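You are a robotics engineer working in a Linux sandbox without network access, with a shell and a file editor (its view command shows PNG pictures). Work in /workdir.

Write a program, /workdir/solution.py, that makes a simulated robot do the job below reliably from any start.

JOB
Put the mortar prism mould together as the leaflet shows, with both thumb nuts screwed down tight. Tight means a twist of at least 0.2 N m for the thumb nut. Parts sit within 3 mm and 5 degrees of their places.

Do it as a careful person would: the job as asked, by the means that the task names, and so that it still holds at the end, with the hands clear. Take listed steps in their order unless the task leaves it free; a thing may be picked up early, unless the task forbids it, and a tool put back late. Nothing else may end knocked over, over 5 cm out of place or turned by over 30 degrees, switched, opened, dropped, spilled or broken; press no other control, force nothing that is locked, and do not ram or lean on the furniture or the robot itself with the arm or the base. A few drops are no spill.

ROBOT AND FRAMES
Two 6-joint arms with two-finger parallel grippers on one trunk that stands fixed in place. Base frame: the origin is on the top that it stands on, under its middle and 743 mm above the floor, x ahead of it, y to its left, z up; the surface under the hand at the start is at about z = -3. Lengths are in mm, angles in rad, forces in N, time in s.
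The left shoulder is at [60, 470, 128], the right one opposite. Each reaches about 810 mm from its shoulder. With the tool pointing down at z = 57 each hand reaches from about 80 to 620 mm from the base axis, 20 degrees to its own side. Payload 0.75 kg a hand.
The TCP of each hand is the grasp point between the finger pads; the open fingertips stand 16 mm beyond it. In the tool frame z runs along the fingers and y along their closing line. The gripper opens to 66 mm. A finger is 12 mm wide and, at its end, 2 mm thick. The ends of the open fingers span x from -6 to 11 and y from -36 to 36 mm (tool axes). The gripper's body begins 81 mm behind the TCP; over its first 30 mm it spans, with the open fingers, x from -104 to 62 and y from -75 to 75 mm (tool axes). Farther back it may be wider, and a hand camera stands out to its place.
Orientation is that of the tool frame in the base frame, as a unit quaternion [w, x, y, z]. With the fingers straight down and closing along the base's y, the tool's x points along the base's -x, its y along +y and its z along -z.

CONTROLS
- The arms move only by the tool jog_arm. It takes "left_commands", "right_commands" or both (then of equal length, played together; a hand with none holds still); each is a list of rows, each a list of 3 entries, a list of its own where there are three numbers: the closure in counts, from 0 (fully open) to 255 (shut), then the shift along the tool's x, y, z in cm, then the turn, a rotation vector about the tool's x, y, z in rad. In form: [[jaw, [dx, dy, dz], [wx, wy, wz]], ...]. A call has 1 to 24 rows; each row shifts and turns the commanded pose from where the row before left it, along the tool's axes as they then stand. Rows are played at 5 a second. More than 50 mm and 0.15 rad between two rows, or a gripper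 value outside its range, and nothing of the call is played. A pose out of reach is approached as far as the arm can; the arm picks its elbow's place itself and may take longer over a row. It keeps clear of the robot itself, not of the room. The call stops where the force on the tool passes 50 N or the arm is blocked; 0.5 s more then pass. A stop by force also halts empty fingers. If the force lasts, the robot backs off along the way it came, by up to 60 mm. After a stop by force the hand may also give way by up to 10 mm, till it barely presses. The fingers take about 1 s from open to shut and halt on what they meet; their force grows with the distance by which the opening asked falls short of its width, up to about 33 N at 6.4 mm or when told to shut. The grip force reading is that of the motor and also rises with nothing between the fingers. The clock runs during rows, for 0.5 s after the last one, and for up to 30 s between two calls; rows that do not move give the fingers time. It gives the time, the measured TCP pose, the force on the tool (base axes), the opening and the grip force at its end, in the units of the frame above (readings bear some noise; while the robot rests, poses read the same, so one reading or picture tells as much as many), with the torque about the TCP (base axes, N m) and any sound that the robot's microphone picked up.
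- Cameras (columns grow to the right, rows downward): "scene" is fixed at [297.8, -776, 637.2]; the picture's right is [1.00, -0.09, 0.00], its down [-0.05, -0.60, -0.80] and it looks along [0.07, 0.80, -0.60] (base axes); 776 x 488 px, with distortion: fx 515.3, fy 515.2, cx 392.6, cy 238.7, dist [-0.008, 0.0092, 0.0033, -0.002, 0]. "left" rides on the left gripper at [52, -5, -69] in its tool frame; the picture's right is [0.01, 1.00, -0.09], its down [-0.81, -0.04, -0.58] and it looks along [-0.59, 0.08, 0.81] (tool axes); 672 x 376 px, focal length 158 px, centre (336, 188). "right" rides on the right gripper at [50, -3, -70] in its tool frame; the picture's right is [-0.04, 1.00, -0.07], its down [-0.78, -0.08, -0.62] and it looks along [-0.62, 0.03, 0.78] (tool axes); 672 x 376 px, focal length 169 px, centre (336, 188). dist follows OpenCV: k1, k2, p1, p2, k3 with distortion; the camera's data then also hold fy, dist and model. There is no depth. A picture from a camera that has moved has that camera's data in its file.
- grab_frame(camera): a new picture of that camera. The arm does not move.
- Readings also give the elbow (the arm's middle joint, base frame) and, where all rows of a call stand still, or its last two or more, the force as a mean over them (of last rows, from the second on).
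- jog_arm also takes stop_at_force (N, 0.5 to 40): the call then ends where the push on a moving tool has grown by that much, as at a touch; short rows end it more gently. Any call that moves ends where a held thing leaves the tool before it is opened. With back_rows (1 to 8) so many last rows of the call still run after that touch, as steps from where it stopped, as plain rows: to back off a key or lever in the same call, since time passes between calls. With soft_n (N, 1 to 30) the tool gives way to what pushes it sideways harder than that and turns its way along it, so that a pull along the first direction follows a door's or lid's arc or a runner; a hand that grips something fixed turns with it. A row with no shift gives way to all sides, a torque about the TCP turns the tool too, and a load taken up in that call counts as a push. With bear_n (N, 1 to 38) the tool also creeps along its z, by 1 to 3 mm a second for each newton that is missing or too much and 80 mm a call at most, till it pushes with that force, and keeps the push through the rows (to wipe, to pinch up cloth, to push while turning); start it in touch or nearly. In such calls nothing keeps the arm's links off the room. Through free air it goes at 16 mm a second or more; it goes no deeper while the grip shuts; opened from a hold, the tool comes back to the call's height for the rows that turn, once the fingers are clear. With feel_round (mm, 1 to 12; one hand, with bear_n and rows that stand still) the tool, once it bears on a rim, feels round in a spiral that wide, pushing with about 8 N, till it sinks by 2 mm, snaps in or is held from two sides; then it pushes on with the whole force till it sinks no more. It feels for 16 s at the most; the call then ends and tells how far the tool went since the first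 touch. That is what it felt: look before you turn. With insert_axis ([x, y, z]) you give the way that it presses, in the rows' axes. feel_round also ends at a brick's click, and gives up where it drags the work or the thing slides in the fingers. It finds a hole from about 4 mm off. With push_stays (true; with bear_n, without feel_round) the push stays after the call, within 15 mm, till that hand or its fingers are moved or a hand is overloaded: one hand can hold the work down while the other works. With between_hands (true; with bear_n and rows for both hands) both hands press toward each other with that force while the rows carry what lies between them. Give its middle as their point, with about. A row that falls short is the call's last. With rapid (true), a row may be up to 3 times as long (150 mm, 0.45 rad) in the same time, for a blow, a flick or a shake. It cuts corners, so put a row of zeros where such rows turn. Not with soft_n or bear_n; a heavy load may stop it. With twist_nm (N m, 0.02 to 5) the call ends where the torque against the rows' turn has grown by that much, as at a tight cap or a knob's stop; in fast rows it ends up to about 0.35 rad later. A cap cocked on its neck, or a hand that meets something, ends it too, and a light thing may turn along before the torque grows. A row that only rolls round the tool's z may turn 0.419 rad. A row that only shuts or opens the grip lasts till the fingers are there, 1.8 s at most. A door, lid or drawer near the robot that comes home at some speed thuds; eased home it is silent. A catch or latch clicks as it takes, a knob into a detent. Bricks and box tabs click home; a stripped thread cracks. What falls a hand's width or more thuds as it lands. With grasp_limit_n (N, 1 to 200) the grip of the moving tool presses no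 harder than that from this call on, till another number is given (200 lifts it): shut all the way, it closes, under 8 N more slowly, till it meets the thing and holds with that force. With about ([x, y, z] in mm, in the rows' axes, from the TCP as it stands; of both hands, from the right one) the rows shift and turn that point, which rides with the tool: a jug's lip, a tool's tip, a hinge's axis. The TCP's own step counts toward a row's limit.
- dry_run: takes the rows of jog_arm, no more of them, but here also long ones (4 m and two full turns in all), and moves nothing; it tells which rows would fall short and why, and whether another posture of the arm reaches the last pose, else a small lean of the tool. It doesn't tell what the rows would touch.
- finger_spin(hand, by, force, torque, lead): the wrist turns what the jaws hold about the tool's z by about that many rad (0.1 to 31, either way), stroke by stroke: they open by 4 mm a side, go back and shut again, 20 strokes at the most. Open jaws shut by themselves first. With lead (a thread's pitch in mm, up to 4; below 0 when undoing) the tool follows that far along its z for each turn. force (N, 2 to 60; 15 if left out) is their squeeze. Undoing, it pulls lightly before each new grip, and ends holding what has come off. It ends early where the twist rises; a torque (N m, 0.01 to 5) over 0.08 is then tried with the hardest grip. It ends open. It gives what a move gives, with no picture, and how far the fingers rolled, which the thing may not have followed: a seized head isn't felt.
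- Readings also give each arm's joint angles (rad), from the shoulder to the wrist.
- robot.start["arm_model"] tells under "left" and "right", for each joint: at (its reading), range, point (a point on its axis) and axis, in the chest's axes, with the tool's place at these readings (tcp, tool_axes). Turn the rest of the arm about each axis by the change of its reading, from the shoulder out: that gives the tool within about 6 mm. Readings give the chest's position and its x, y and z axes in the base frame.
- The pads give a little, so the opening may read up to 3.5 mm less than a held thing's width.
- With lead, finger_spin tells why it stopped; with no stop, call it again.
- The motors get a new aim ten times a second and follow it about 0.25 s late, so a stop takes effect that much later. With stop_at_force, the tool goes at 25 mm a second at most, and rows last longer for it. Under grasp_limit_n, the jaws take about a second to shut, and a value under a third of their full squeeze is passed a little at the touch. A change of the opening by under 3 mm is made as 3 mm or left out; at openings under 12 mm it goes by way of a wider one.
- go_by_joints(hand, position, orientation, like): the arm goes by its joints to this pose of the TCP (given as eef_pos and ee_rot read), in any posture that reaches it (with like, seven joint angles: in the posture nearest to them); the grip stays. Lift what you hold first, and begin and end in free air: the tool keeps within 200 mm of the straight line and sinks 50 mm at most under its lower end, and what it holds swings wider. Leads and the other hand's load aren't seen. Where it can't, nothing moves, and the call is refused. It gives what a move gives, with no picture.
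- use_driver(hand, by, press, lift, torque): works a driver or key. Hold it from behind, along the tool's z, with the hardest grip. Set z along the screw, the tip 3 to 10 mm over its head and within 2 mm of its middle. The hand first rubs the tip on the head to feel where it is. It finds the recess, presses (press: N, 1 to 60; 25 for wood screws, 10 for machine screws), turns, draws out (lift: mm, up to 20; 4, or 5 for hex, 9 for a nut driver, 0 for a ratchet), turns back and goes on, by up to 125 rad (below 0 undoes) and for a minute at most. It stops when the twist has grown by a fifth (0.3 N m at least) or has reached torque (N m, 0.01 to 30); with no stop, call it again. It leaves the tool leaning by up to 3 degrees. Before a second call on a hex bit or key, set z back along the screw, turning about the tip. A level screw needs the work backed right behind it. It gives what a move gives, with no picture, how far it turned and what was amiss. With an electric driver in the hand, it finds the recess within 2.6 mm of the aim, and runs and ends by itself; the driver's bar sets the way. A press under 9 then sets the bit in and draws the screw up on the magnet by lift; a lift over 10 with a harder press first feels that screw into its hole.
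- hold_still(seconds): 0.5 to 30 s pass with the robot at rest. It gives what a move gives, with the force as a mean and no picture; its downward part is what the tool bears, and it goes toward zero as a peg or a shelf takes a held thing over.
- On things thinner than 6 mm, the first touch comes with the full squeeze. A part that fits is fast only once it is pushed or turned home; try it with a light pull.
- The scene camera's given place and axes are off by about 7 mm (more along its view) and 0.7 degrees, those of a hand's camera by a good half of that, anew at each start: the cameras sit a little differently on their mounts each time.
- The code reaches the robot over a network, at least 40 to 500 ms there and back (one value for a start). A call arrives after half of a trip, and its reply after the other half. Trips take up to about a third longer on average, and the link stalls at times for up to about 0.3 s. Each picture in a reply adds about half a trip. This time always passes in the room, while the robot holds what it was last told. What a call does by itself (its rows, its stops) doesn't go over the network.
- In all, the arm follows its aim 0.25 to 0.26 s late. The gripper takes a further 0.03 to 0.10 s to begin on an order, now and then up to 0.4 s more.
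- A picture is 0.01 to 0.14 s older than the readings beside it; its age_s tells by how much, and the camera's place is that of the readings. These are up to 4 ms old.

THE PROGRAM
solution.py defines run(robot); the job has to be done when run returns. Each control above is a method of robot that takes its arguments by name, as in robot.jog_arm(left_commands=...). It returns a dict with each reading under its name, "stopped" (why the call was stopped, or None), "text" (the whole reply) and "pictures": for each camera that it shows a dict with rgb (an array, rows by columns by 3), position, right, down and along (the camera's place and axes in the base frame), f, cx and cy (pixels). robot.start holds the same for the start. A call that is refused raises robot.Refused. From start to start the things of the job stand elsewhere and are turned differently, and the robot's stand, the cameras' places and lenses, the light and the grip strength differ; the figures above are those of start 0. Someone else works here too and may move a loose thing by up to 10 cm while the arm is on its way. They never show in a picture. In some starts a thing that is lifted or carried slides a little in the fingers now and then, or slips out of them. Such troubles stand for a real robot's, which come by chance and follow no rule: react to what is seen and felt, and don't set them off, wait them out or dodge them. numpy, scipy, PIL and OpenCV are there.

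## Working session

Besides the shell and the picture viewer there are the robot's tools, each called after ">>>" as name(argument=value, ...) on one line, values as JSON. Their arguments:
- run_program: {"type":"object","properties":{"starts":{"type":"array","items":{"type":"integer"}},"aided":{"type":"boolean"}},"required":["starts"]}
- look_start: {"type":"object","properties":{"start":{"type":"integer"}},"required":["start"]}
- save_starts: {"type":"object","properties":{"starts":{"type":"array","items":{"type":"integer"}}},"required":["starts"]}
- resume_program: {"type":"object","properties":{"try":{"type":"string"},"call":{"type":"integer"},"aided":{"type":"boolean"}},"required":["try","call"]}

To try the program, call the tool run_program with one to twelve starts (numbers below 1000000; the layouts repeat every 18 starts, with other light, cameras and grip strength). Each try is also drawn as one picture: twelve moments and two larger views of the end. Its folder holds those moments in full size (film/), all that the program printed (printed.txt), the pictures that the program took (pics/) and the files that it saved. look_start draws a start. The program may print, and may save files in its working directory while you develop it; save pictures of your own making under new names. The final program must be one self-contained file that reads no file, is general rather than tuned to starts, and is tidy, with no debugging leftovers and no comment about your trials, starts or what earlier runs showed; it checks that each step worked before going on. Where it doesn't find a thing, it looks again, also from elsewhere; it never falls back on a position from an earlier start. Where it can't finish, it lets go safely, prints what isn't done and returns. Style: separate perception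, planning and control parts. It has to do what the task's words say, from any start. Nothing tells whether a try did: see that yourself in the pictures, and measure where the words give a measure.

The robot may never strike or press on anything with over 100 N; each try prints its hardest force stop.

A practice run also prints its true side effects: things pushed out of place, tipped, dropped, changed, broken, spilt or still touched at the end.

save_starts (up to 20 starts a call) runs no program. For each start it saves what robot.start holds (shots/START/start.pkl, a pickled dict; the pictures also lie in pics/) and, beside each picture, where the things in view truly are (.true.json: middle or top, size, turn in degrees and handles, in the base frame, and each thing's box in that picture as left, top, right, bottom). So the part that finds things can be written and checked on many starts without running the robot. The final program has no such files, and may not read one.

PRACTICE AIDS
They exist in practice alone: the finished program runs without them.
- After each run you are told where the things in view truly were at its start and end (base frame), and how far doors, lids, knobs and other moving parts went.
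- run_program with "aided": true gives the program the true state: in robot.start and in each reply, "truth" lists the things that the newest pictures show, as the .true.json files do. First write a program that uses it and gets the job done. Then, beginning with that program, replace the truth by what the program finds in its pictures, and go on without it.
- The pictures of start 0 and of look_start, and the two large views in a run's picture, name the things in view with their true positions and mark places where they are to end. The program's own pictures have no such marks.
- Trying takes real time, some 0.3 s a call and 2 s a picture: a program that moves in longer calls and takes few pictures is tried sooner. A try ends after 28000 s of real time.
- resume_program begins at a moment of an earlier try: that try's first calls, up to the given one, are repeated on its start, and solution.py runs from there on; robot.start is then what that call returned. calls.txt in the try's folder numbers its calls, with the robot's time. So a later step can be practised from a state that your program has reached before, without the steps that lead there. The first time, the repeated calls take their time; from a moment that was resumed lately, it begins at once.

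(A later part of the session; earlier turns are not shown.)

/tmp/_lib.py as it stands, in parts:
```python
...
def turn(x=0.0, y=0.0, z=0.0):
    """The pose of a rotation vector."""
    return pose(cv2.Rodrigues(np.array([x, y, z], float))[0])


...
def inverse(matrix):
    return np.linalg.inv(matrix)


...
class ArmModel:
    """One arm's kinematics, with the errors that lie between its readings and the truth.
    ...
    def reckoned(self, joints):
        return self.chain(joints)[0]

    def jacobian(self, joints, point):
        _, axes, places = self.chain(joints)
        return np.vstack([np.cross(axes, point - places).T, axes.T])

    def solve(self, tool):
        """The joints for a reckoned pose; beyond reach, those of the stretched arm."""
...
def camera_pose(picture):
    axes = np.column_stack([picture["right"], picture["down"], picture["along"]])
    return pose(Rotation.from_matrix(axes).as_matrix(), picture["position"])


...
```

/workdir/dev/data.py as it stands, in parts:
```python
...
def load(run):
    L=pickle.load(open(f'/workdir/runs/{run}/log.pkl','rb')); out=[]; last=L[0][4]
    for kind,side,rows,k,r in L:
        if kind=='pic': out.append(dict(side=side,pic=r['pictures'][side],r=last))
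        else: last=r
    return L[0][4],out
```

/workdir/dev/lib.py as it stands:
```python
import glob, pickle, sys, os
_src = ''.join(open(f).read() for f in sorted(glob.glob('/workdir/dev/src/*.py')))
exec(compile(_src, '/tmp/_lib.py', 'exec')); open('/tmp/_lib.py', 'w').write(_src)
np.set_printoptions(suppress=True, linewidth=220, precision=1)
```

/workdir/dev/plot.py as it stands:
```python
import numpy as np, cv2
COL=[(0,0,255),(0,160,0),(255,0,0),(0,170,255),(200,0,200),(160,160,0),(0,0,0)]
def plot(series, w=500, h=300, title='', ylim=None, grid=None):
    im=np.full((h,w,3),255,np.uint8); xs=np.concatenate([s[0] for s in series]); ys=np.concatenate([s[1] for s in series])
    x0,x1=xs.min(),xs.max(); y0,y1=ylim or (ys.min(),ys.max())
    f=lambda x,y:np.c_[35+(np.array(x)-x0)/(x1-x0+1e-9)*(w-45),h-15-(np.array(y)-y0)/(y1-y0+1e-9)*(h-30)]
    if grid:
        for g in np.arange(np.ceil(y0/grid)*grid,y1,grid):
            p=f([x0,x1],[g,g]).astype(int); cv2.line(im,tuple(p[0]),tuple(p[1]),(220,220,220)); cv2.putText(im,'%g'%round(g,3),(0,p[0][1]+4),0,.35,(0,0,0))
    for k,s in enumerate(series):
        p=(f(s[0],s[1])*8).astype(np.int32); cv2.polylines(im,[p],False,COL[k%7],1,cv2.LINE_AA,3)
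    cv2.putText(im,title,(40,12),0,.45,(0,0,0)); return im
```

View /tmp/a.png

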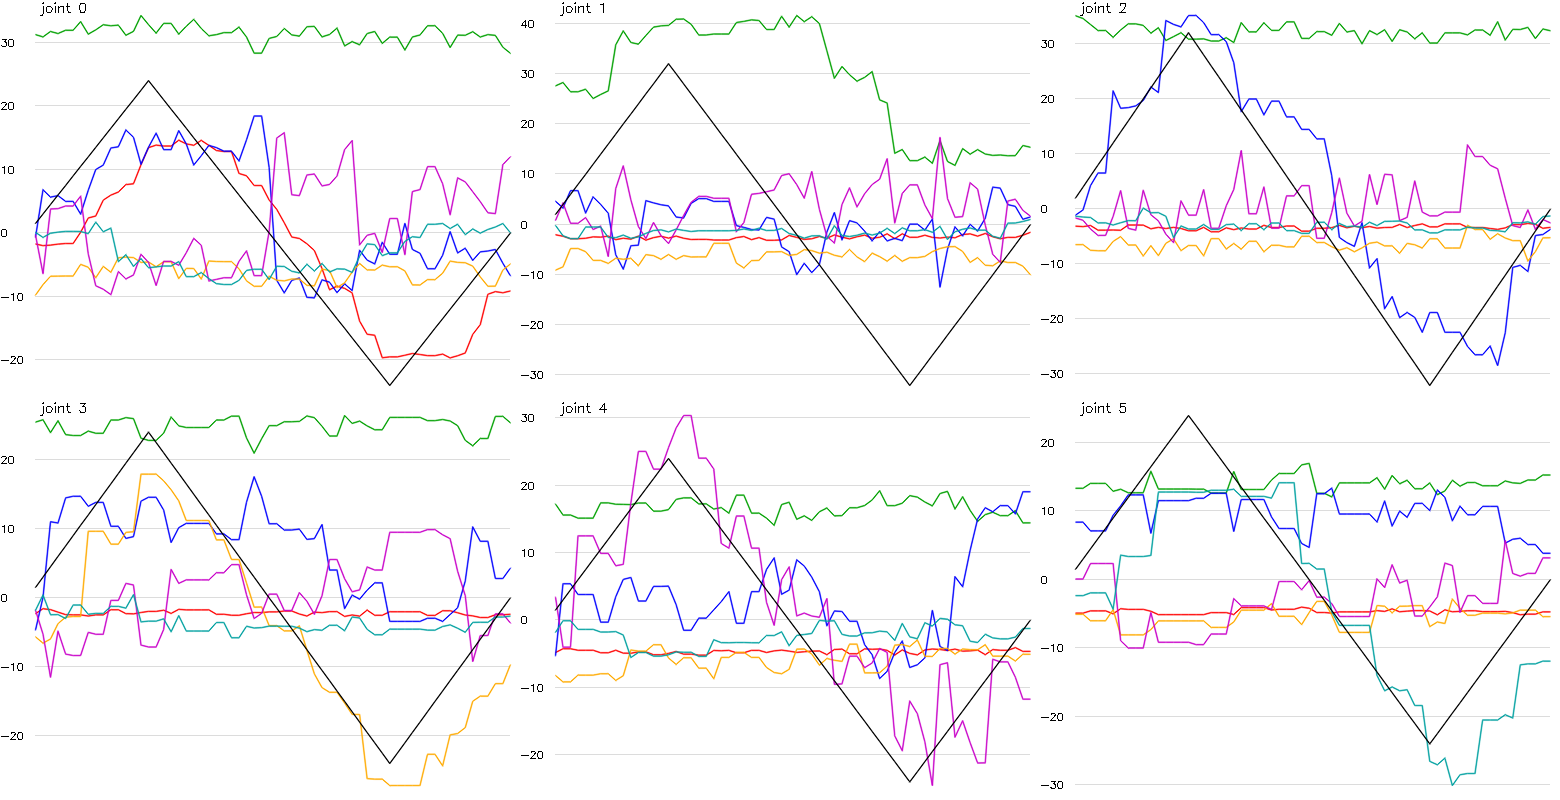

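```bash
cd /workdir/dev && cat > an2.py <<'EOF'
from lib import *
from plot import *
start, log = pickle.load(open('/workdir/runs/008_start9/log.pkl', 'rb')); m = ArmModel(start,'right')
c,rec=pickle.load(open('../runs/009_start9/rec.pkl','rb'))
tau=np.array([-m.jacobian(c+r[2],np.array(r[4])).T@np.r_[np.array(r[5])/1000,r[6]] for r in rec])
lead=np.array([r[1]-r[3] for r in rec])*1e3; lead-= (lead-np.array([r[1]-r[2] for r in rec])*1e3).mean(0)
t=np.arange(len(rec)); ims=[]
for j in range(6):
    k=np.polyfit(lead[:,j],tau[:,j],1); kd=np.polyfit(np.diff(lead[:,j]),np.diff(tau[:,j]),1); print(j,k*1e3,kd*1e3)
    kk=[.1,.1,.1,.02,.02,.01][j]
    ims.append(plot([(t,lead[:,j]),(t,(tau[:,j]-tau[:,j].mean())/kk),(t,np.array([r[1][j] for r in rec])*1e3)],w=1600,h=230,title='j%d lead(red) tau(green) aim(blue)'%j,grid=10))
cv2.imwrite('/tmp/a.png',np.vstack(ims))
P=np.array([r[4] for r in rec]); print(P[326:390]-P[326])
EOF
python3 an2.py
```

```text
0 [ 40.4 -41.9] [23.7 -1. ]
1 [   26.3 -3517.6] [69.9  1.4]
2 [   -5.2 -1961.1] [-182.    -2.2]
3 [  5.7 228.3] [-2.3 -0.4]
4 [216.1 611.1] [384.1  -6.2]
5 [  7.8 -12.7] [-3.4  0.1]
[[ 0.   0.   0. ]
 [ 0.   0.   0. ]
 [-0.1 -0.2  0. ]
 [-0.1 -0.2  0. ]
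 [-0.1 -0.2  0. ]
 [-0.4 -0.5  0. ]
 [ 0.9  1.  -0.8]
 [ 0.9  0.9 -1. ]
 [ 0.9  0.9 -1. ]
 [ 0.9  0.9 -1. ]
 [ 0.9  0.9 -1. ]
 [ 0.9  0.9 -1. ]
 [ 0.9  0.9 -1. ]
 [ 0.9  0.9 -1. ]
 [ 0.9  0.9 -1. ]
 [ 0.9  0.9 -1. ]
 [ 0.9  0.9 -1.1]
 [ 0.9  0.9 -1.1]
 [ 0.7  0.5 -1. ]
 [ 0.7  0.5 -1. ]
 [ 0.7  0.5 -1. ]
 [ 0.7  0.5 -1. ]
 [-0.4  0.4 -0.9]
 [-0.4  0.4 -0.9]
 [-0.4  0.4 -0.9]
 [-0.4  0.4 -0.9]
 [-0.1  0.9 -0.9]
 [-0.1  0.3 -0.9]
 [-0.1  0.3 -0.9]
 [-0.1  0.3 -0.9]
 [ 0.3  0.8 -1. ]
 [ 0.   0.8 -0.9]
 [-0.5  0.  -0.8]
 [-0.5  0.  -0.8]
 [-0.1 -0.2 -0.8]
 [ 0.8  0.5 -0.9]
 [ 0.8  0.5 -0.9]
 [ 0.8  0.5 -0.9]
 [ 0.8  0.5 -0.9]
 [ 0.8  0.5 -0.9]
 [-0.4  0.2 -0.8]
 [-0.5 -0.1 -0.8]
 [-0.5 -0.1 -0.8]
 [-0.4  0.  -0.8]
 [-0.4  0.1 -0.8]
 [-0.1  0.7 -0.8]
 [-0.1  0.7 -0.8]
 [ 0.4  0.3 -1. ]
 [ 0.1 -0.5 -0.9]
 [-0.6 -1.  -0.8]
 [-0.7 -0.1 -0.6]
 [ 0.   0.6 -0.9]
 [ 0.   0.3 -0.8]
 [ 0.   0.3 -0.8]
 [ 0.   0.3 -0.9]
 [ 0.   0.3 -0.9]
 [ 0.   0.3 -0.9]
 [-0.4 -0.4  0.4]
 [ 0.1  0.3  0.3]
 [ 0.2  0.3  0.3]
 [ 0.2  0.4  0.3]
 [ 0.2  0.4  0.3]
 [ 0.1  0.2  0.3]
 [ 0.1  0.2  0.3]]
```

View /tmp/a.png

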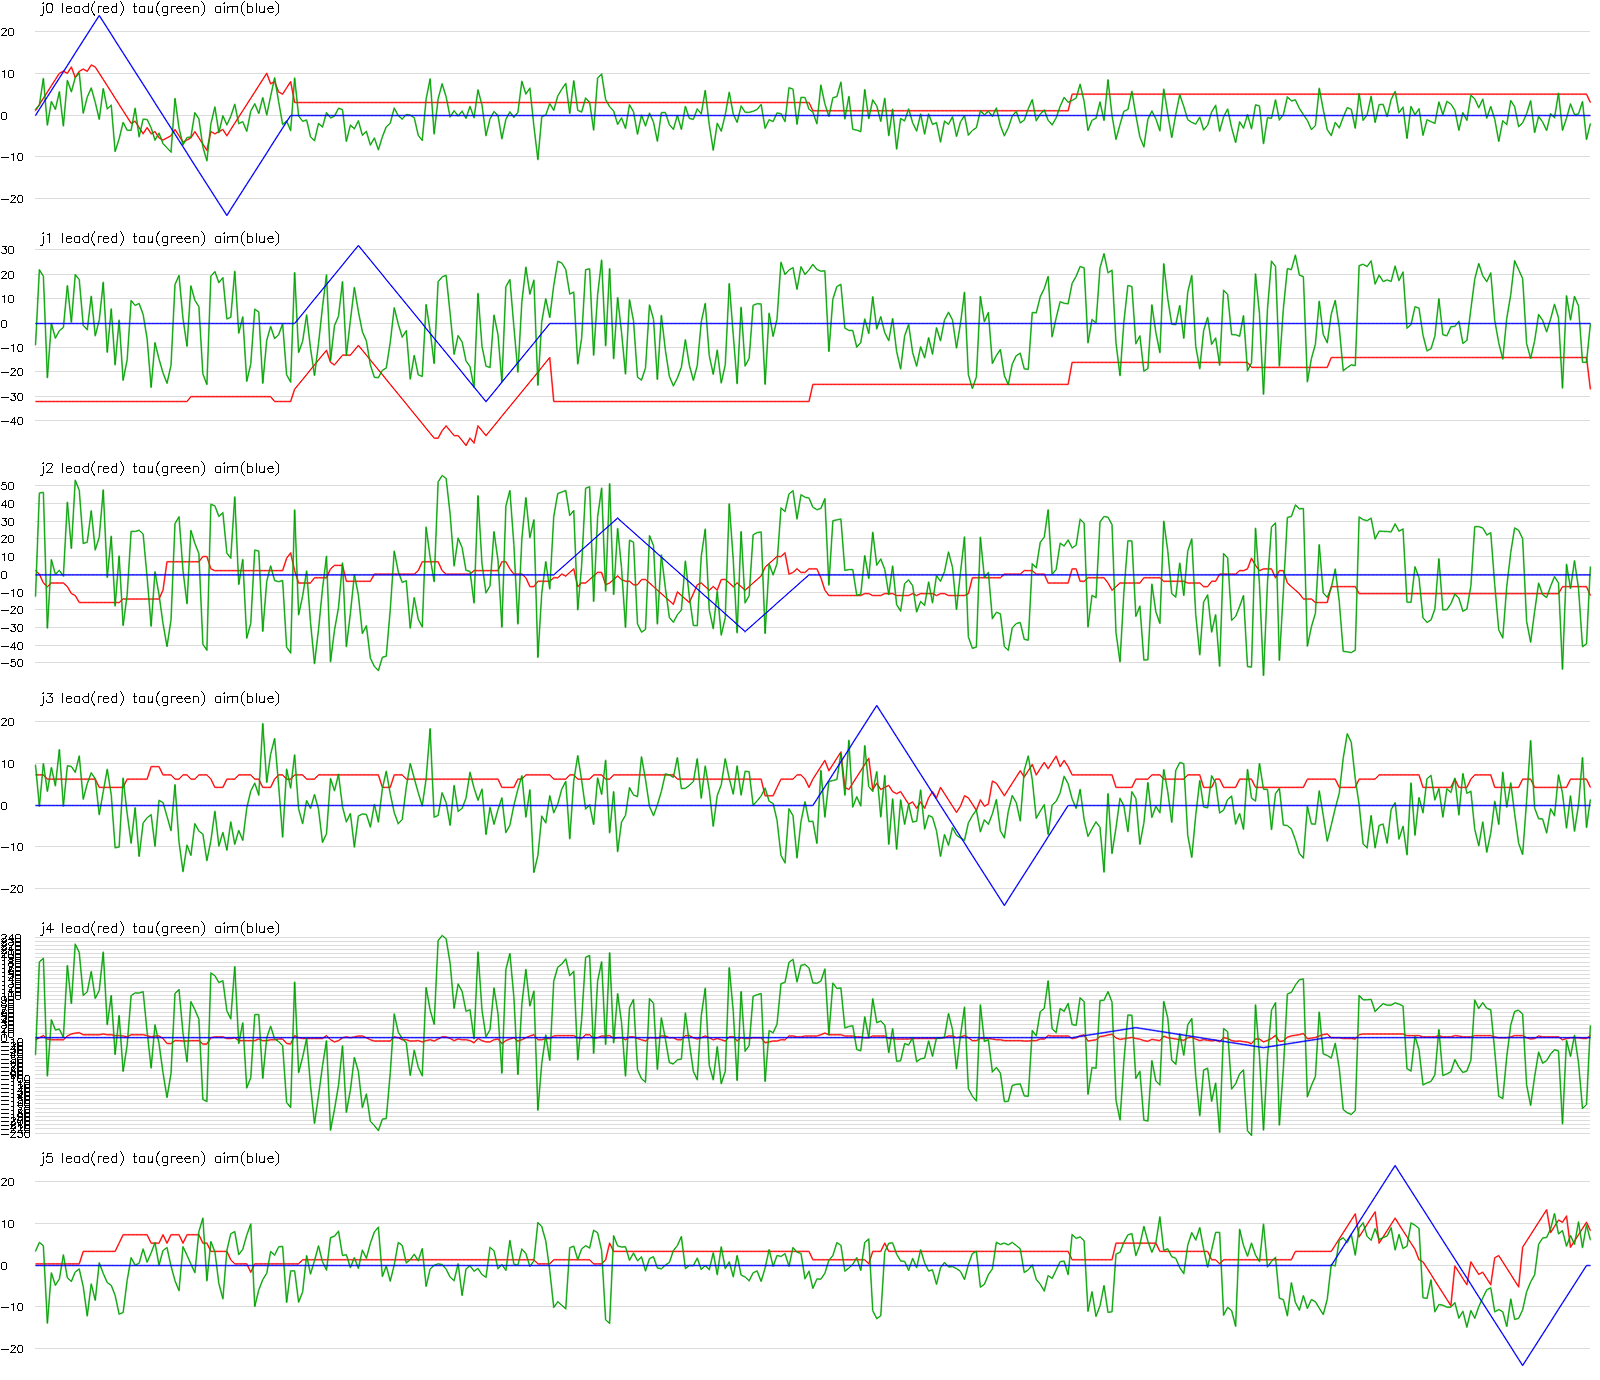

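```bash
cd /workdir/dev && cat > an3.py <<'EOF'
from lib import *
start, log = pickle.load(open('/workdir/runs/008_start9/log.pkl', 'rb')); m = ArmModel(start,'right')
c,rec=pickle.load(open('../runs/009_start9/rec.pkl','rb'))
print(m.lengths, c)
R=turn(z=-c[0])[:3,:3]
for i in list(range(0,64))+list(range(326,360)):
    r=rec[i]
    print(i, ((r[3]-rec[0][3])*1e3).round().astype(int), R@(np.array(r[4])-rec[0][4]), R@np.array(r[5]), R@np.array(r[6])*10)
EOF
python3 an3.py
```

```text
(305.87502349816015, 300.06849218136847, 199.65580382247848) [1.  0.9 0.6 0.1 1.7 1.1]
0 [0 0 0 0 0 0] [0. 0. 0.] [-2.8 -0.6 -9.3] [-1.5  0.1  0.6]
1 [ 0  0  2  0 -5  0] [ 0.8 -0.3 -0.3] [20.6 -0.1 -4.4] [-1.6  1.   0.9]
2 [  0   0   7   0 -10   0] [ 0.6 -0.1 -2.3] [21.4 -1.3 -5. ] [-1.3  1.1  0.8]
3 [ 0  0  9  1 -2  0] [-1.3  0.2 -2.2] [ -9.    0.2 -11.8] [-1.4 -1.4 -1.3]
4 [0 0 7 1 0 0] [-1.3  0.2 -2.1] [ 6.2 -0.6 -7.9] [-1.7  1.1  0.2]
5 [0 0 7 1 0 0] [-1.2  0.3 -2.1] [ 3.3 -0.3 -9. ] [-1.3  0.5 -0.2]
6 [0 0 7 1 0 0] [-1.2  0.3 -2.1] [ 3.7 -1.1 -8.4] [-1.5  0.7  0. ]
7 [1 0 7 1 0 0] [-1.2  1.6 -2.2] [ 1.4  0.3 -8.2] [-1.5 -0.1  0.5]
8 [ 3  0  9  1 -9  0] [-0.2  2.7 -2.4] [19.4 -1.  -5.7] [-1.4  0.7  0. ]
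9 [  3   0  13   1 -14   0] [ 0.2  2.6 -3.8] [ 9.  -0.8 -8.4] [-1.2 -1.3 -0.3]
10 [  7   0  14   1 -16   0] [ 0.1  4.3 -4.4] [24.9 -0.9 -5.1] [-1.3  1.3  0.2]
11 [  7   0  18   1 -17   0] [-0.3  4.5 -5.1] [22.  -1.2 -5.7] [-1.3 -0.5  0.1]
12 [  8   0  18   1 -12  -3] [-1.1  5.2 -5.1] [10.8  0.3 -8.8] [-1.6 -1.4 -0.4]
13 [ 10   0  18   1 -12  -3] [-1.4  5.9 -5. ] [11.8 -0.3 -9.1] [-1.2 -1.  -1.1]
14 [ 10   0  18   1 -12  -3] [-1.3  5.9 -5. ] [18.  -0.6 -6.5] [-1.5  0.9 -0.1]
15 [ 12   0  18   1 -12  -3] [-1.2  7.3 -5.1] [10.1 -0.1 -9.5] [-1.5 -1.2 -0.7]
16 [ 15   0  18   3 -12  -3] [-1.5  8.8 -5.1] [12.2  0.6 -8.4] [-1.3 -1.1  0.2]
17 [ 15   0  18   3 -14  -3] [-1.2  8.9 -5.1] [22.7 -0.2 -5.7] [-1.1  0.8  0.1]
18 [ 15   0  18   3 -12  -3] [-1.5  8.9 -5.1] [  3.4  -0.2 -10.5] [-1.7 -1.6 -0.3]
19 [ 15   0  18   3 -12  -3] [-1.5  8.9 -5.1] [11.3  0.  -7.4] [-1.4 -0.6 -0.3]
20 [ 15   0  18   3 -10  -3] [-2.   8.9 -5.1] [ -3.7   1.4 -11. ] [-1.3 -1.1 -0.6]
21 [ 15   0  18   3 -10  -5] [-2.   8.9 -5.1] [ 6.7  1.4 -7.9] [-1.7  0.  -0.9]
22 [15  0 16  3 -9 -7] [-1.8  8.8 -4.7] [ -7.9  -0.1 -12. ] [-1.6 -1.4 -1. ]
23 [15  0 16  1 -7 -7] [-1.8  8.9 -4.4] [ -0.5   0.5 -10.5] [-1.2  0.4 -0.1]
24 [ 15   0  16   1 -12  -7] [-1.   9.  -4.3] [12.2  1.  -6.5] [-1.2  0.9  0.5]
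25 [ 13   0  16   1 -12  -7] [-0.9  8.6 -4.3] [12.7  0.1 -6.9] [-1.   0.9  0.3]
26 [ 13   0  16   1 -12  -7] [-0.9  8.5 -4.3] [12.9  1.4 -6.7] [-1.2  1.2  0.4]
27 [ 13   0  16   1 -12  -7] [-0.9  8.5 -4.3] [13.1  0.5 -7.6] [-1.   1.   0.7]
28 [ 10   0  16   1 -10  -7] [-1.   6.4 -4.3] [ 2.1  0.1 -9.3] [-0.3 -1.2  0.1]
29 [10  0 16 -2 -7 -5] [-2.   5.8 -4.4] [ -7.4   0.  -12.7] [ 0.1 -1.9  0.2]
30 [ 8  0 16 -2 -9 -5] [-1.8  4.9 -4.2] [ 4.7  1.  -9.4] [-0.8  0.7  0.8]
31 [ 8  0 16 -2 -9 -5] [-1.8  4.9 -4.2] [ -0.8   0.6 -10.7] [-1.9 -1.1  0.2]
32 [ 7  0 11  0 -3 -7] [-1.6  3.9 -3. ] [ -8.3   0.7 -11.5] [-1.9 -1.7  0.5]
33 [ 5  0 -5  0  9 -5] [-1.   3.   2.1] [-14.2   0.6 -12.1] [-1.2 -1.5  0.5]
34 [ 3  0 -5  0  9 -7] [-0.8  1.9  2. ] [ -7.9   1.1 -10.8] [-1.7 -0.6  0.2]
35 [ 0  0 -5  1  2 -7] [0.8 0.7 1.8] [13.  -0.5 -5.1] [-1.7  1.2  0. ]
36 [ 0  0 -5  1  2 -7] [0.8 0.6 1.8] [14.1  0.9 -4.4] [-1.8  1.5 -0.2]
37 [ 0  0 -5  0  3 -5] [ 0.7 -0.   1.9] [ 1.7  1.1 -7.8] [-0.2 -1.8  0.4]
38 [-2  0 -5  0  3 -7] [ 0.7 -0.6  1.9] [-5.3  0.6 -9.6] [-0.1 -1.6  0.2]
39 [-4 -2 -5  1  2 -7] [ 0.6 -1.6  2. ] [11.1  1.1 -5.1] [-1.4  1.4  0.4]
40 [-7 -2 -5  1  2 -7] [ 0.7 -3.4  1.9] [ 8.5 -0.1 -6.3] [-0.5  0.3  0. ]
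41 [-7 -2 -5  0  2 -7] [ 0.7 -3.7  1.8] [ 5.9 -0.  -6.8] [-0.2 -0.3  0.9]
42 [-7 -2 -8  0 10 -5] [-0.3 -3.7  3. ] [-14.6   0.6 -11.4] [-0.2 -1.6  1.1]
43 [-7 -2 -8  0 10 -5] [-0.4 -3.8  3. ] [-15.3   1.5 -12.2] [-0.4 -1.7 -0.4]
44 [-13  -2  -1   1  -5  -3] [ 1.7 -5.9  1.2] [17.9  0.5 -4.7] [-1.3  1.   0.9]
45 [-14  -2   0   3  -7  -3] [ 1.7 -7.2  0.7] [16.5 -0.3 -4.6] [-1.3 -0.5  0.5]
46 [-16  -2   0   3  -7  -3] [ 1.8 -7.3  0.7] [14.3  0.9 -5.5] [-1.9 -1.3 -0.3]
47 [-18  -2   0   3  -7  -3] [ 1.8 -9.   0.7] [14.9  0.2 -5.1] [-1.3 -1.1 -0.7]
48 [-18  -2   0   1  -3  -3] [ 1.1 -9.   0.8] [ 7.2  0.3 -8. ] [ 0.2 -1.4  0.3]
49 [-18  -2   0   1  -3  -1] [ 1.1 -9.   0.8] [ 5.6 -0.2 -7.7] [-0.2 -0.8  0.8]
50 [-18  -2   0   1  -5   0] [ 1.3 -9.   0.4] [19.6 -0.5 -4.4] [0.4 1.2 1. ]
51 [-18  -2   0   0   2   0] [ 0.1 -9.2  0.6] [-0.9  0.1 -8.8] [-0.  -1.7  0.2]
52 [-18  -2   0   0   2   0] [ 0.1 -9.3  0.6] [ 5.7  0.1 -7.3] [0.1 1.2 0.6]
53 [-18  -2   0   0   2   0] [-0.2 -9.3  0.6] [-11.9   0.2 -12. ] [-0.2 -1.5  0.7]
54 [-18  -2   0   0   2   2] [-0.2 -9.3  0.6] [ -9.3  -0.7 -10.8] [ 0.4 -1.6  0.9]
55 [-18  -2   0   1   2   0] [-0.  -8.9  0.6] [ 7.7 -0.4 -6.8] [-1.7  1.3 -0.6]
56 [-18  -2   0   1  -2   0] [ 0.3 -8.9  0.7] [ 7.7 -0.1 -7. ] [-1.8  1.2 -0.2]
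57 [-18  -2   0   3   2   0] [-0.3 -8.7  0.7] [ -9.4  -1.1 -12.2] [-1.7 -1.1 -0.2]
58 [-18  -2   0   3   2   0] [-0.3 -8.5  0.5] [ 1.4 -0.2 -9.1] [-1.6  0.3  0.1]
59 [-14  -2   0   3   0   0] [ 0.4 -7.1  0.7] [ 4.8 -1.1 -8. ] [-1.5  1.2  0.7]
60 [-13   0   0   1   0   0] [ 0.4 -6.6  0.7] [ 1.7 -1.9 -8.8] [-0.4  1.2  0.5]
61 [-9  0  0  0 -2  0] [ 0.6 -4.3  0.4] [ 0.7 -0.9 -8.6] [-0.2  0.3  0.6]
62 [-7  0  0  0 -2  0] [ 0.6 -4.1  0.4] [-0.2  0.1 -7.7] [0.1 0.6 0.6]
63 [-7  0 -7  1  9  0] [-0.4 -3.7  2.2] [-15.4  -0.2 -11.4] [-1.5 -1.5 -0.8]
326 [ -4 -18   9   1  -5  -3] [-0.6 -1.1  6.8] [ 0.8  0.1 -5.9] [-1.6  0.8  0.3]
327 [ -4 -18   9   3  -5  -3] [-0.6 -1.1  6.8] [-6.6  0.  -8.2] [-1.7 -1.5  0.7]
328 [ -4 -18   9   3  -3  -3] [-0.8 -1.1  6.8] [-16.9  -0.8 -11.2] [-1.1 -1.6  0.7]
329 [ -4 -18   9   3  -3  -3] [-0.8 -1.1  6.8] [-17.2  -1.2 -10.8] [-1.5 -0.8  0.7]
330 [ -4 -18   9   3  -3  -3] [-0.8 -1.1  6.8] [-17.9  -1.2 -10.7] [-1.2 -1.5  0.8]
331 [ -4 -18   9   3  -2  -3] [-1.3 -1.   6.8] [-17.1  -0.2 -10.8] [-1.3 -1.6  0.3]
332 [ -4 -18  13   1 -12   4] [ 0.7 -1.3  6. ] [12.6 -1.  -3.6] [-0.2  0.8  1.1]
333 [ -4 -18  13   1 -14   4] [ 0.6 -1.4  5.8] [11.7  0.2 -3.4] [-0.6  1.3  1.3]
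334 [ -4 -18  13   1 -14   4] [ 0.6 -1.4  5.8] [11.6 -0.  -3.6] [0.  1.1 0.9]
335 [ -4 -18  13   1 -14   4] [ 0.6 -1.4  5.8] [11.7 -0.8 -3.2] [0.  0.9 0.8]
336 [ -4 -18  13   1 -14   4] [ 0.6 -1.4  5.8] [ 7.6  0.2 -5.2] [-0.1 -1.   0.9]
337 [ -4 -18  13   0 -14  13] [ 0.6 -1.4  5.8] [ 9.1 -0.5 -4.4] [ 0.1 -0.2  0.7]
338 [ -4 -18  13   0 -14  13] [ 0.6 -1.4  5.8] [ 9.7 -0.5 -5. ] [ 0.1 -0.6  0.7]
339 [ -4 -18  13   0 -14  13] [ 0.6 -1.4  5.8] [ 9.6  0.  -4.8] [-0.  -0.1  0.8]
340 [ -4 -18  13   0 -14  13] [ 0.6 -1.4  5.8] [ 9.6 -0.8 -4.9] [-0.  -0.1  1. ]
341 [ -4 -18  13   0 -14  13] [ 0.6 -1.4  5.8] [10.4 -1.  -3.7] [-0.1  0.2  0.5]
342 [ -4 -18  13   0 -14  13] [ 0.6 -1.4  5.7] [ 9.7 -0.1 -4.9] [ 0.1 -0.4  0.8]
343 [ -4 -18  13   0 -14  13] [ 0.6 -1.4  5.7] [ 9.4 -0.3 -4.2] [-0.2 -0.2  0.5]
344 [ -4 -18  13   0 -10  13] [ 0.2 -1.4  5.8] [-6.7  0.6 -8.2] [ 0.2 -1.5  0.4]
345 [ -4 -18  13   0 -10  13] [ 0.2 -1.4  5.8] [-7.1 -1.  -7.9] [-0.2 -1.4  1. ]
346 [ -4 -18  13   0 -10  13] [ 0.2 -1.4  5.8] [ 2.  -0.3 -6.6] [ 0.7 -0.2  1. ]
347 [ -4 -18  13   0 -10  14] [ 0.2 -1.4  5.8] [-1.3 -0.7 -6.6] [-0.3 -0.2  1. ]
348 [ -4 -18  13   3  -7  13] [-0.5 -0.5  5.9] [-10.6   0.5  -8.6] [-1.5 -1.4 -0.7]
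349 [ -4 -18  13   3  -7  13] [-0.5 -0.5  5.9] [-10.2  -0.2  -9.8] [-1.5 -1.3 -0.7]
350 [ -4 -18  13   3  -7  13] [-0.5 -0.5  5.9] [-9.6 -0.2 -9.6] [-1.8 -1.  -0.2]
351 [ -4 -18  13   3  -7  13] [-0.5 -0.5  5.9] [-7.5  0.1 -8.5] [-1.4  0.1 -0.9]
352 [ -4 -18  13   3 -10  13] [ 0.1 -0.5  5.9] [ 3.4 -0.5 -6.1] [-1.2 -0.5 -0.8]
353 [ -4 -18  13   3  -7  13] [-0.4 -0.8  5.9] [-8.3 -0.3 -8.6] [ 0.2 -1.1 -1. ]
354 [ -4 -18  13   3  -7  13] [-0.4 -0.8  5.9] [-8.3 -0.9 -8.8] [ 0.1 -1.8 -1.1]
355 [ -4 -18  13   3  -7  13] [-0.4 -0.8  5.9] [-7.3 -0.7 -8. ] [-0.2 -1.  -1. ]
356 [ -4 -18  13   1 -10   2] [ 0.2 -0.9  5.8] [-4.5 -0.4 -8.1] [-1.5 -1.3 -0.8]
357 [ -4 -18  13   3  -9   2] [ 0.1 -0.7  5.9] [-6.4  0.5 -7.7] [-1.6 -1.6 -1.2]
358 [ -4 -18  13   3  -7   2] [-0.9 -0.7  6. ] [-7.6 -0.4 -9.3] [-1.5 -1.2 -1. ]
359 [ -4 -18  13   3  -7   2] [-0.9 -0.7  6. ] [-7.3  0.1 -9.1] [-1.5 -1.3 -1.4]
```

```bash
cd /workdir/dev && cat > an4.py <<'EOF'
from lib import *
from plot import *
start, log = pickle.load(open('/workdir/runs/008_start9/log.pkl', 'rb')); m = ArmModel(start,'right')
c,rec=pickle.load(open('../runs/009_start9/rec.pkl','rb'))
R=turn(z=-c[0])[:3,:3]; p0=m.reckoned(c)[:3,3]
P=np.array([R@(np.array(r[4])-p0) for r in rec]); A=np.array([R@(m.reckoned(c+r[1])[:3,3]-p0) for r in rec])
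off=np.mean([r[2]-r[3] for r in rec],0)
E=np.array([R@(m.reckoned(c+r[3]+off)[:3,3]-p0) for r in rec]); print((E-P).std(0)*10)
t=np.arange(len(rec))
cv2.imwrite('/tmp/a.png',np.vstack([plot([(t,P[:,k]),(t,E[:,k]),(t,A[:,k])],w=1600,h=330,grid=2,title='rad tan z'.split()[k]+' reading(red) encoders(green) aim(blue)') for k in range(3)]))
EOF
python3 an4.py
```

```text
[2.  3.9 3. ]
```

View /tmp/a.png

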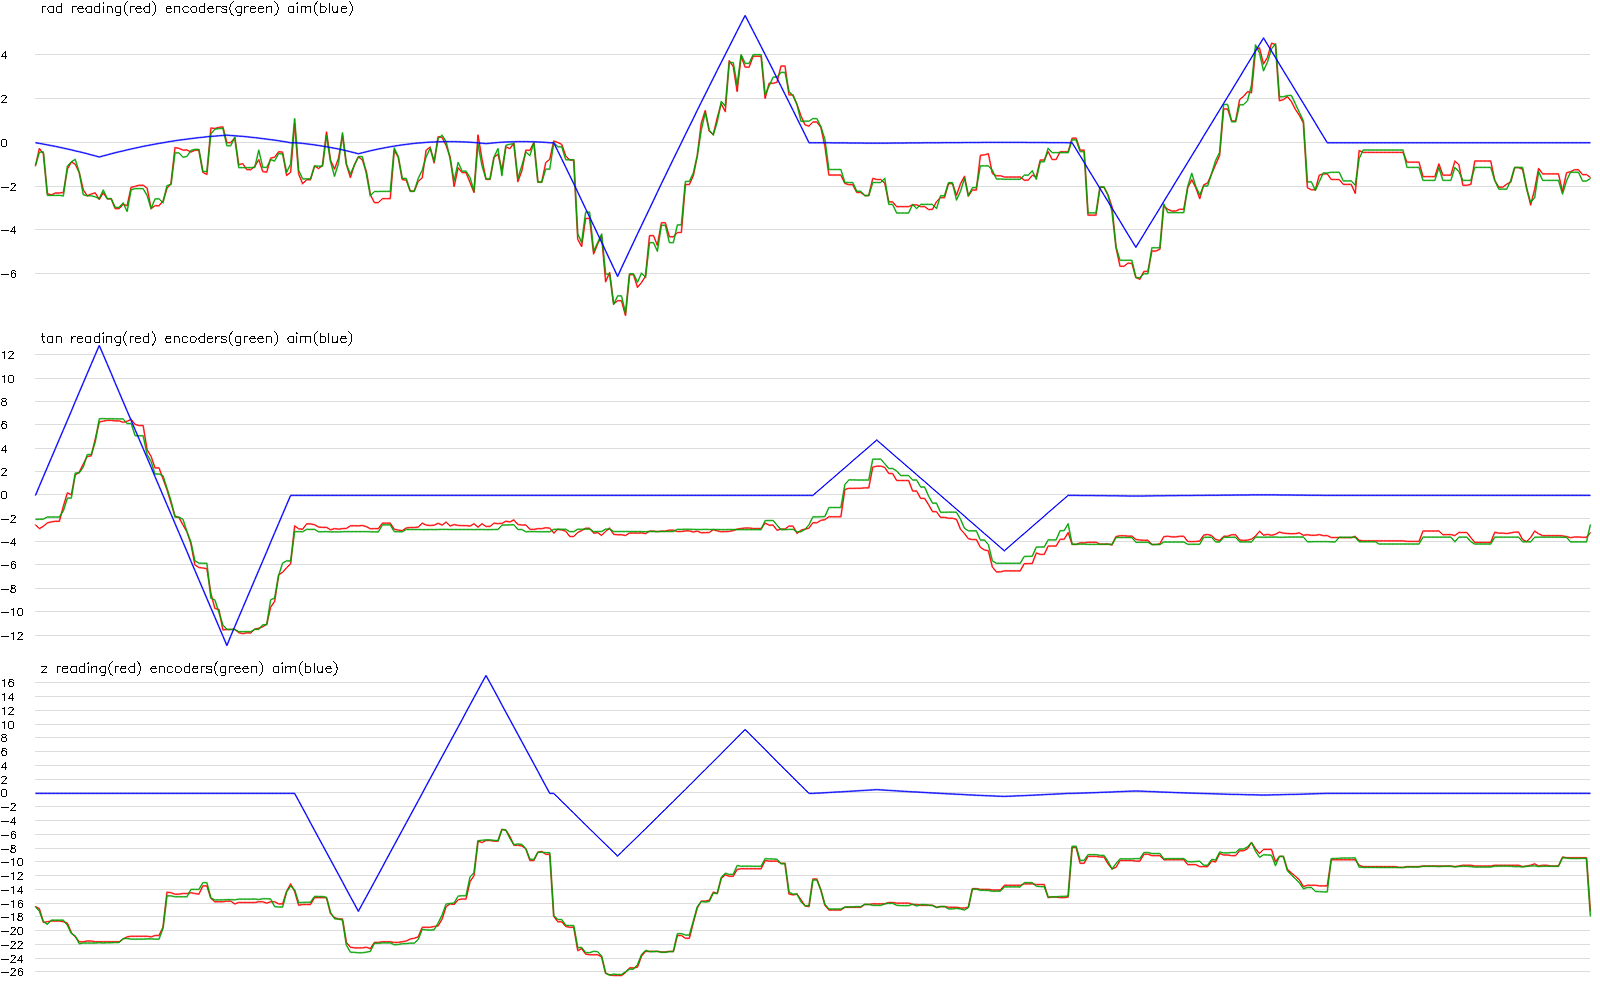

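```bash
cd /workdir/dev && cat > jl2.py <<'EOF'
from lib import *
for run in ('008_start9','008_start13'):
  start, log = pickle.load(open('../runs/'+run + '/log.pkl', 'rb'))
  side='right'
  m = ArmModel(start, side); D=[]; E=[]
  for i, (name, k, r) in enumerate(log):
    if name == 'grab_frame' and side in r['pictures']:
        q2 = m.solve(camera_pose(r['pictures'][side]) @ inverse(m.given_mount)); D.append(q2-q); E.append(m.reckoned(q2)[:3,3]-p)
        last=r
    elif name == 'jog_arm':
        q = np.array(r['right_joint angles'])[[0,1,3,4,5,6]]; p=r['right_eef_pos']
  D=np.array(D)*1e3; print(np.median(D,0), 1.48*np.median(abs(D-np.median(D,0)),0), D.std(0)); print(np.array(E).T)
print(last.keys(), {k:v for k,v in last['pictures']['right'].items() if k!='rgb'}); print(start['arm_model']['right'])
EOF
python3 jl2.py
```

```text
[  -0.1  195.1 -194.7   -0.5   -1.3    0.9] [1.1 0.7 1.6 0.8 1.3 0.6] [1.2 1.3 1.8 0.7 1.7 1.2]
[[-0.  -0.3  0.1 -0.   0.2 -0.1  0.3 -0.4  0.2  0.2 -0.2 -0.1  0.4  0.   0.   0.1  0.1  0.1  0.3  0.4  0.1 -0.3  0.2  0.4  0.2  0.1  0.4]
 [-0.1  0.2  0.2 -0.1  0.1 -0.3 -0.2 -0.7 -0.3 -0.3 -0.2 -0.4  0.3 -0.1 -0.4 -0.3 -0.3 -0.4  0.4  0.1  0.2 -0.3  0.1  1.   0.3  0.2  0. ]
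 [ 0.3  0.1 -0.2 -0.1  0.2  0.2  0.1  0.5  0.1 -0.5 -0.1  0.1  0.  -0.3  0.1 -0.1 -0.1 -0.1  0.1  0.   0.4  0.2 -0.7 -0.2  0.2 -0.   0.4]]
[  -0.   195.3 -195.3    0.4   -0.2    0.3] [0.7 1.2 1.5 1.5 2.  0.4] [0.9 1.3 2.3 1.3 2.3 0.8]
[[ 0.4  0.1 -0.   0.5 -0.1 -0.3  0.3 -0.4  0.7 -0.3  0.  -0.4  0.5 -0.2 -0.2 -0.   0.   0.2  0.1  0.3  0.1 -0.3 -0.5 -0.   0.2 -0.2 -0.2]
 [ 0.1 -0.4 -0.3  0.3  0.4  0.  -0.5  0.1 -0.1 -0.2  0.4  0.   0.1 -0.2 -0.1 -0.   0.2 -0.3 -0.1  0.1  0.   0.2  0.1  0.3  0.1  0.2  0.2]
 [ 0.  -0.2 -1.7 -0.   0.1  0.1 -0.   0.   0.  -0.4  0.1  0.1 -0.  -2.5  0.2  0.  -0.2 -0.  -0.2  0.1  0.9 -0.1 -0.7  0.2 -0.1  0.1  0.1]]
dict_keys(['stopped', 'text', 'taken', 'truth', 'pictures']) {'position': array([ 393.7, -217.7,  187.6]), 'right': array([-0.1, -1. , -0.1]), 'down': array([-0.9,  0.1,  0.4]), 'along': array([-0.4,  0.1, -0.9]), 'f': 173.3, 'cx': 336.0, 'cy': 188.0, 'age_s': 0.015}
{'at': [0.88383, 0.17907, 0.0, 1.1959, -0.00052, 1.78774, 0.8779], 'range': [[-3.05433, 3.05433], [-1.81514, 1.22173], [0.0, 0.0], [0.03491, 3.10669], [-3.05433, 3.05433], [-1.8326, 2.19911], [-3.05433, 3.05433]], 'point': [[60.0, -470.0, -48.0], [60.0, -470.0, 0.0], [60.0, -470.0, 0.0], [131.0, -383.4, 284.6], [255.4, -231.7, 323.6], [317.6, -155.9, 343.0], [316.3, -157.6, 238.3]], 'axis': [[0.0, 0.0, 1.0], [-0.7732, 0.6341, 0.0], [0.0, 0.0, 0.0], [-0.7732, 0.6341, 0.0], [0.622, 0.7584, 0.1947], [-0.7731, 0.6342, -0.0006], [-0.0129, -0.0166, -0.9998]], 'slides': [False, False, False, False, False, False, False], 'tcp': [315.1, -159.2, 143.3], 'tool_axes': [[-0.9999, -0.0049, 0.0122], [-0.0051, 0.9999, -0.0166], [-0.0121, -0.0166, -0.9998]]}
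```

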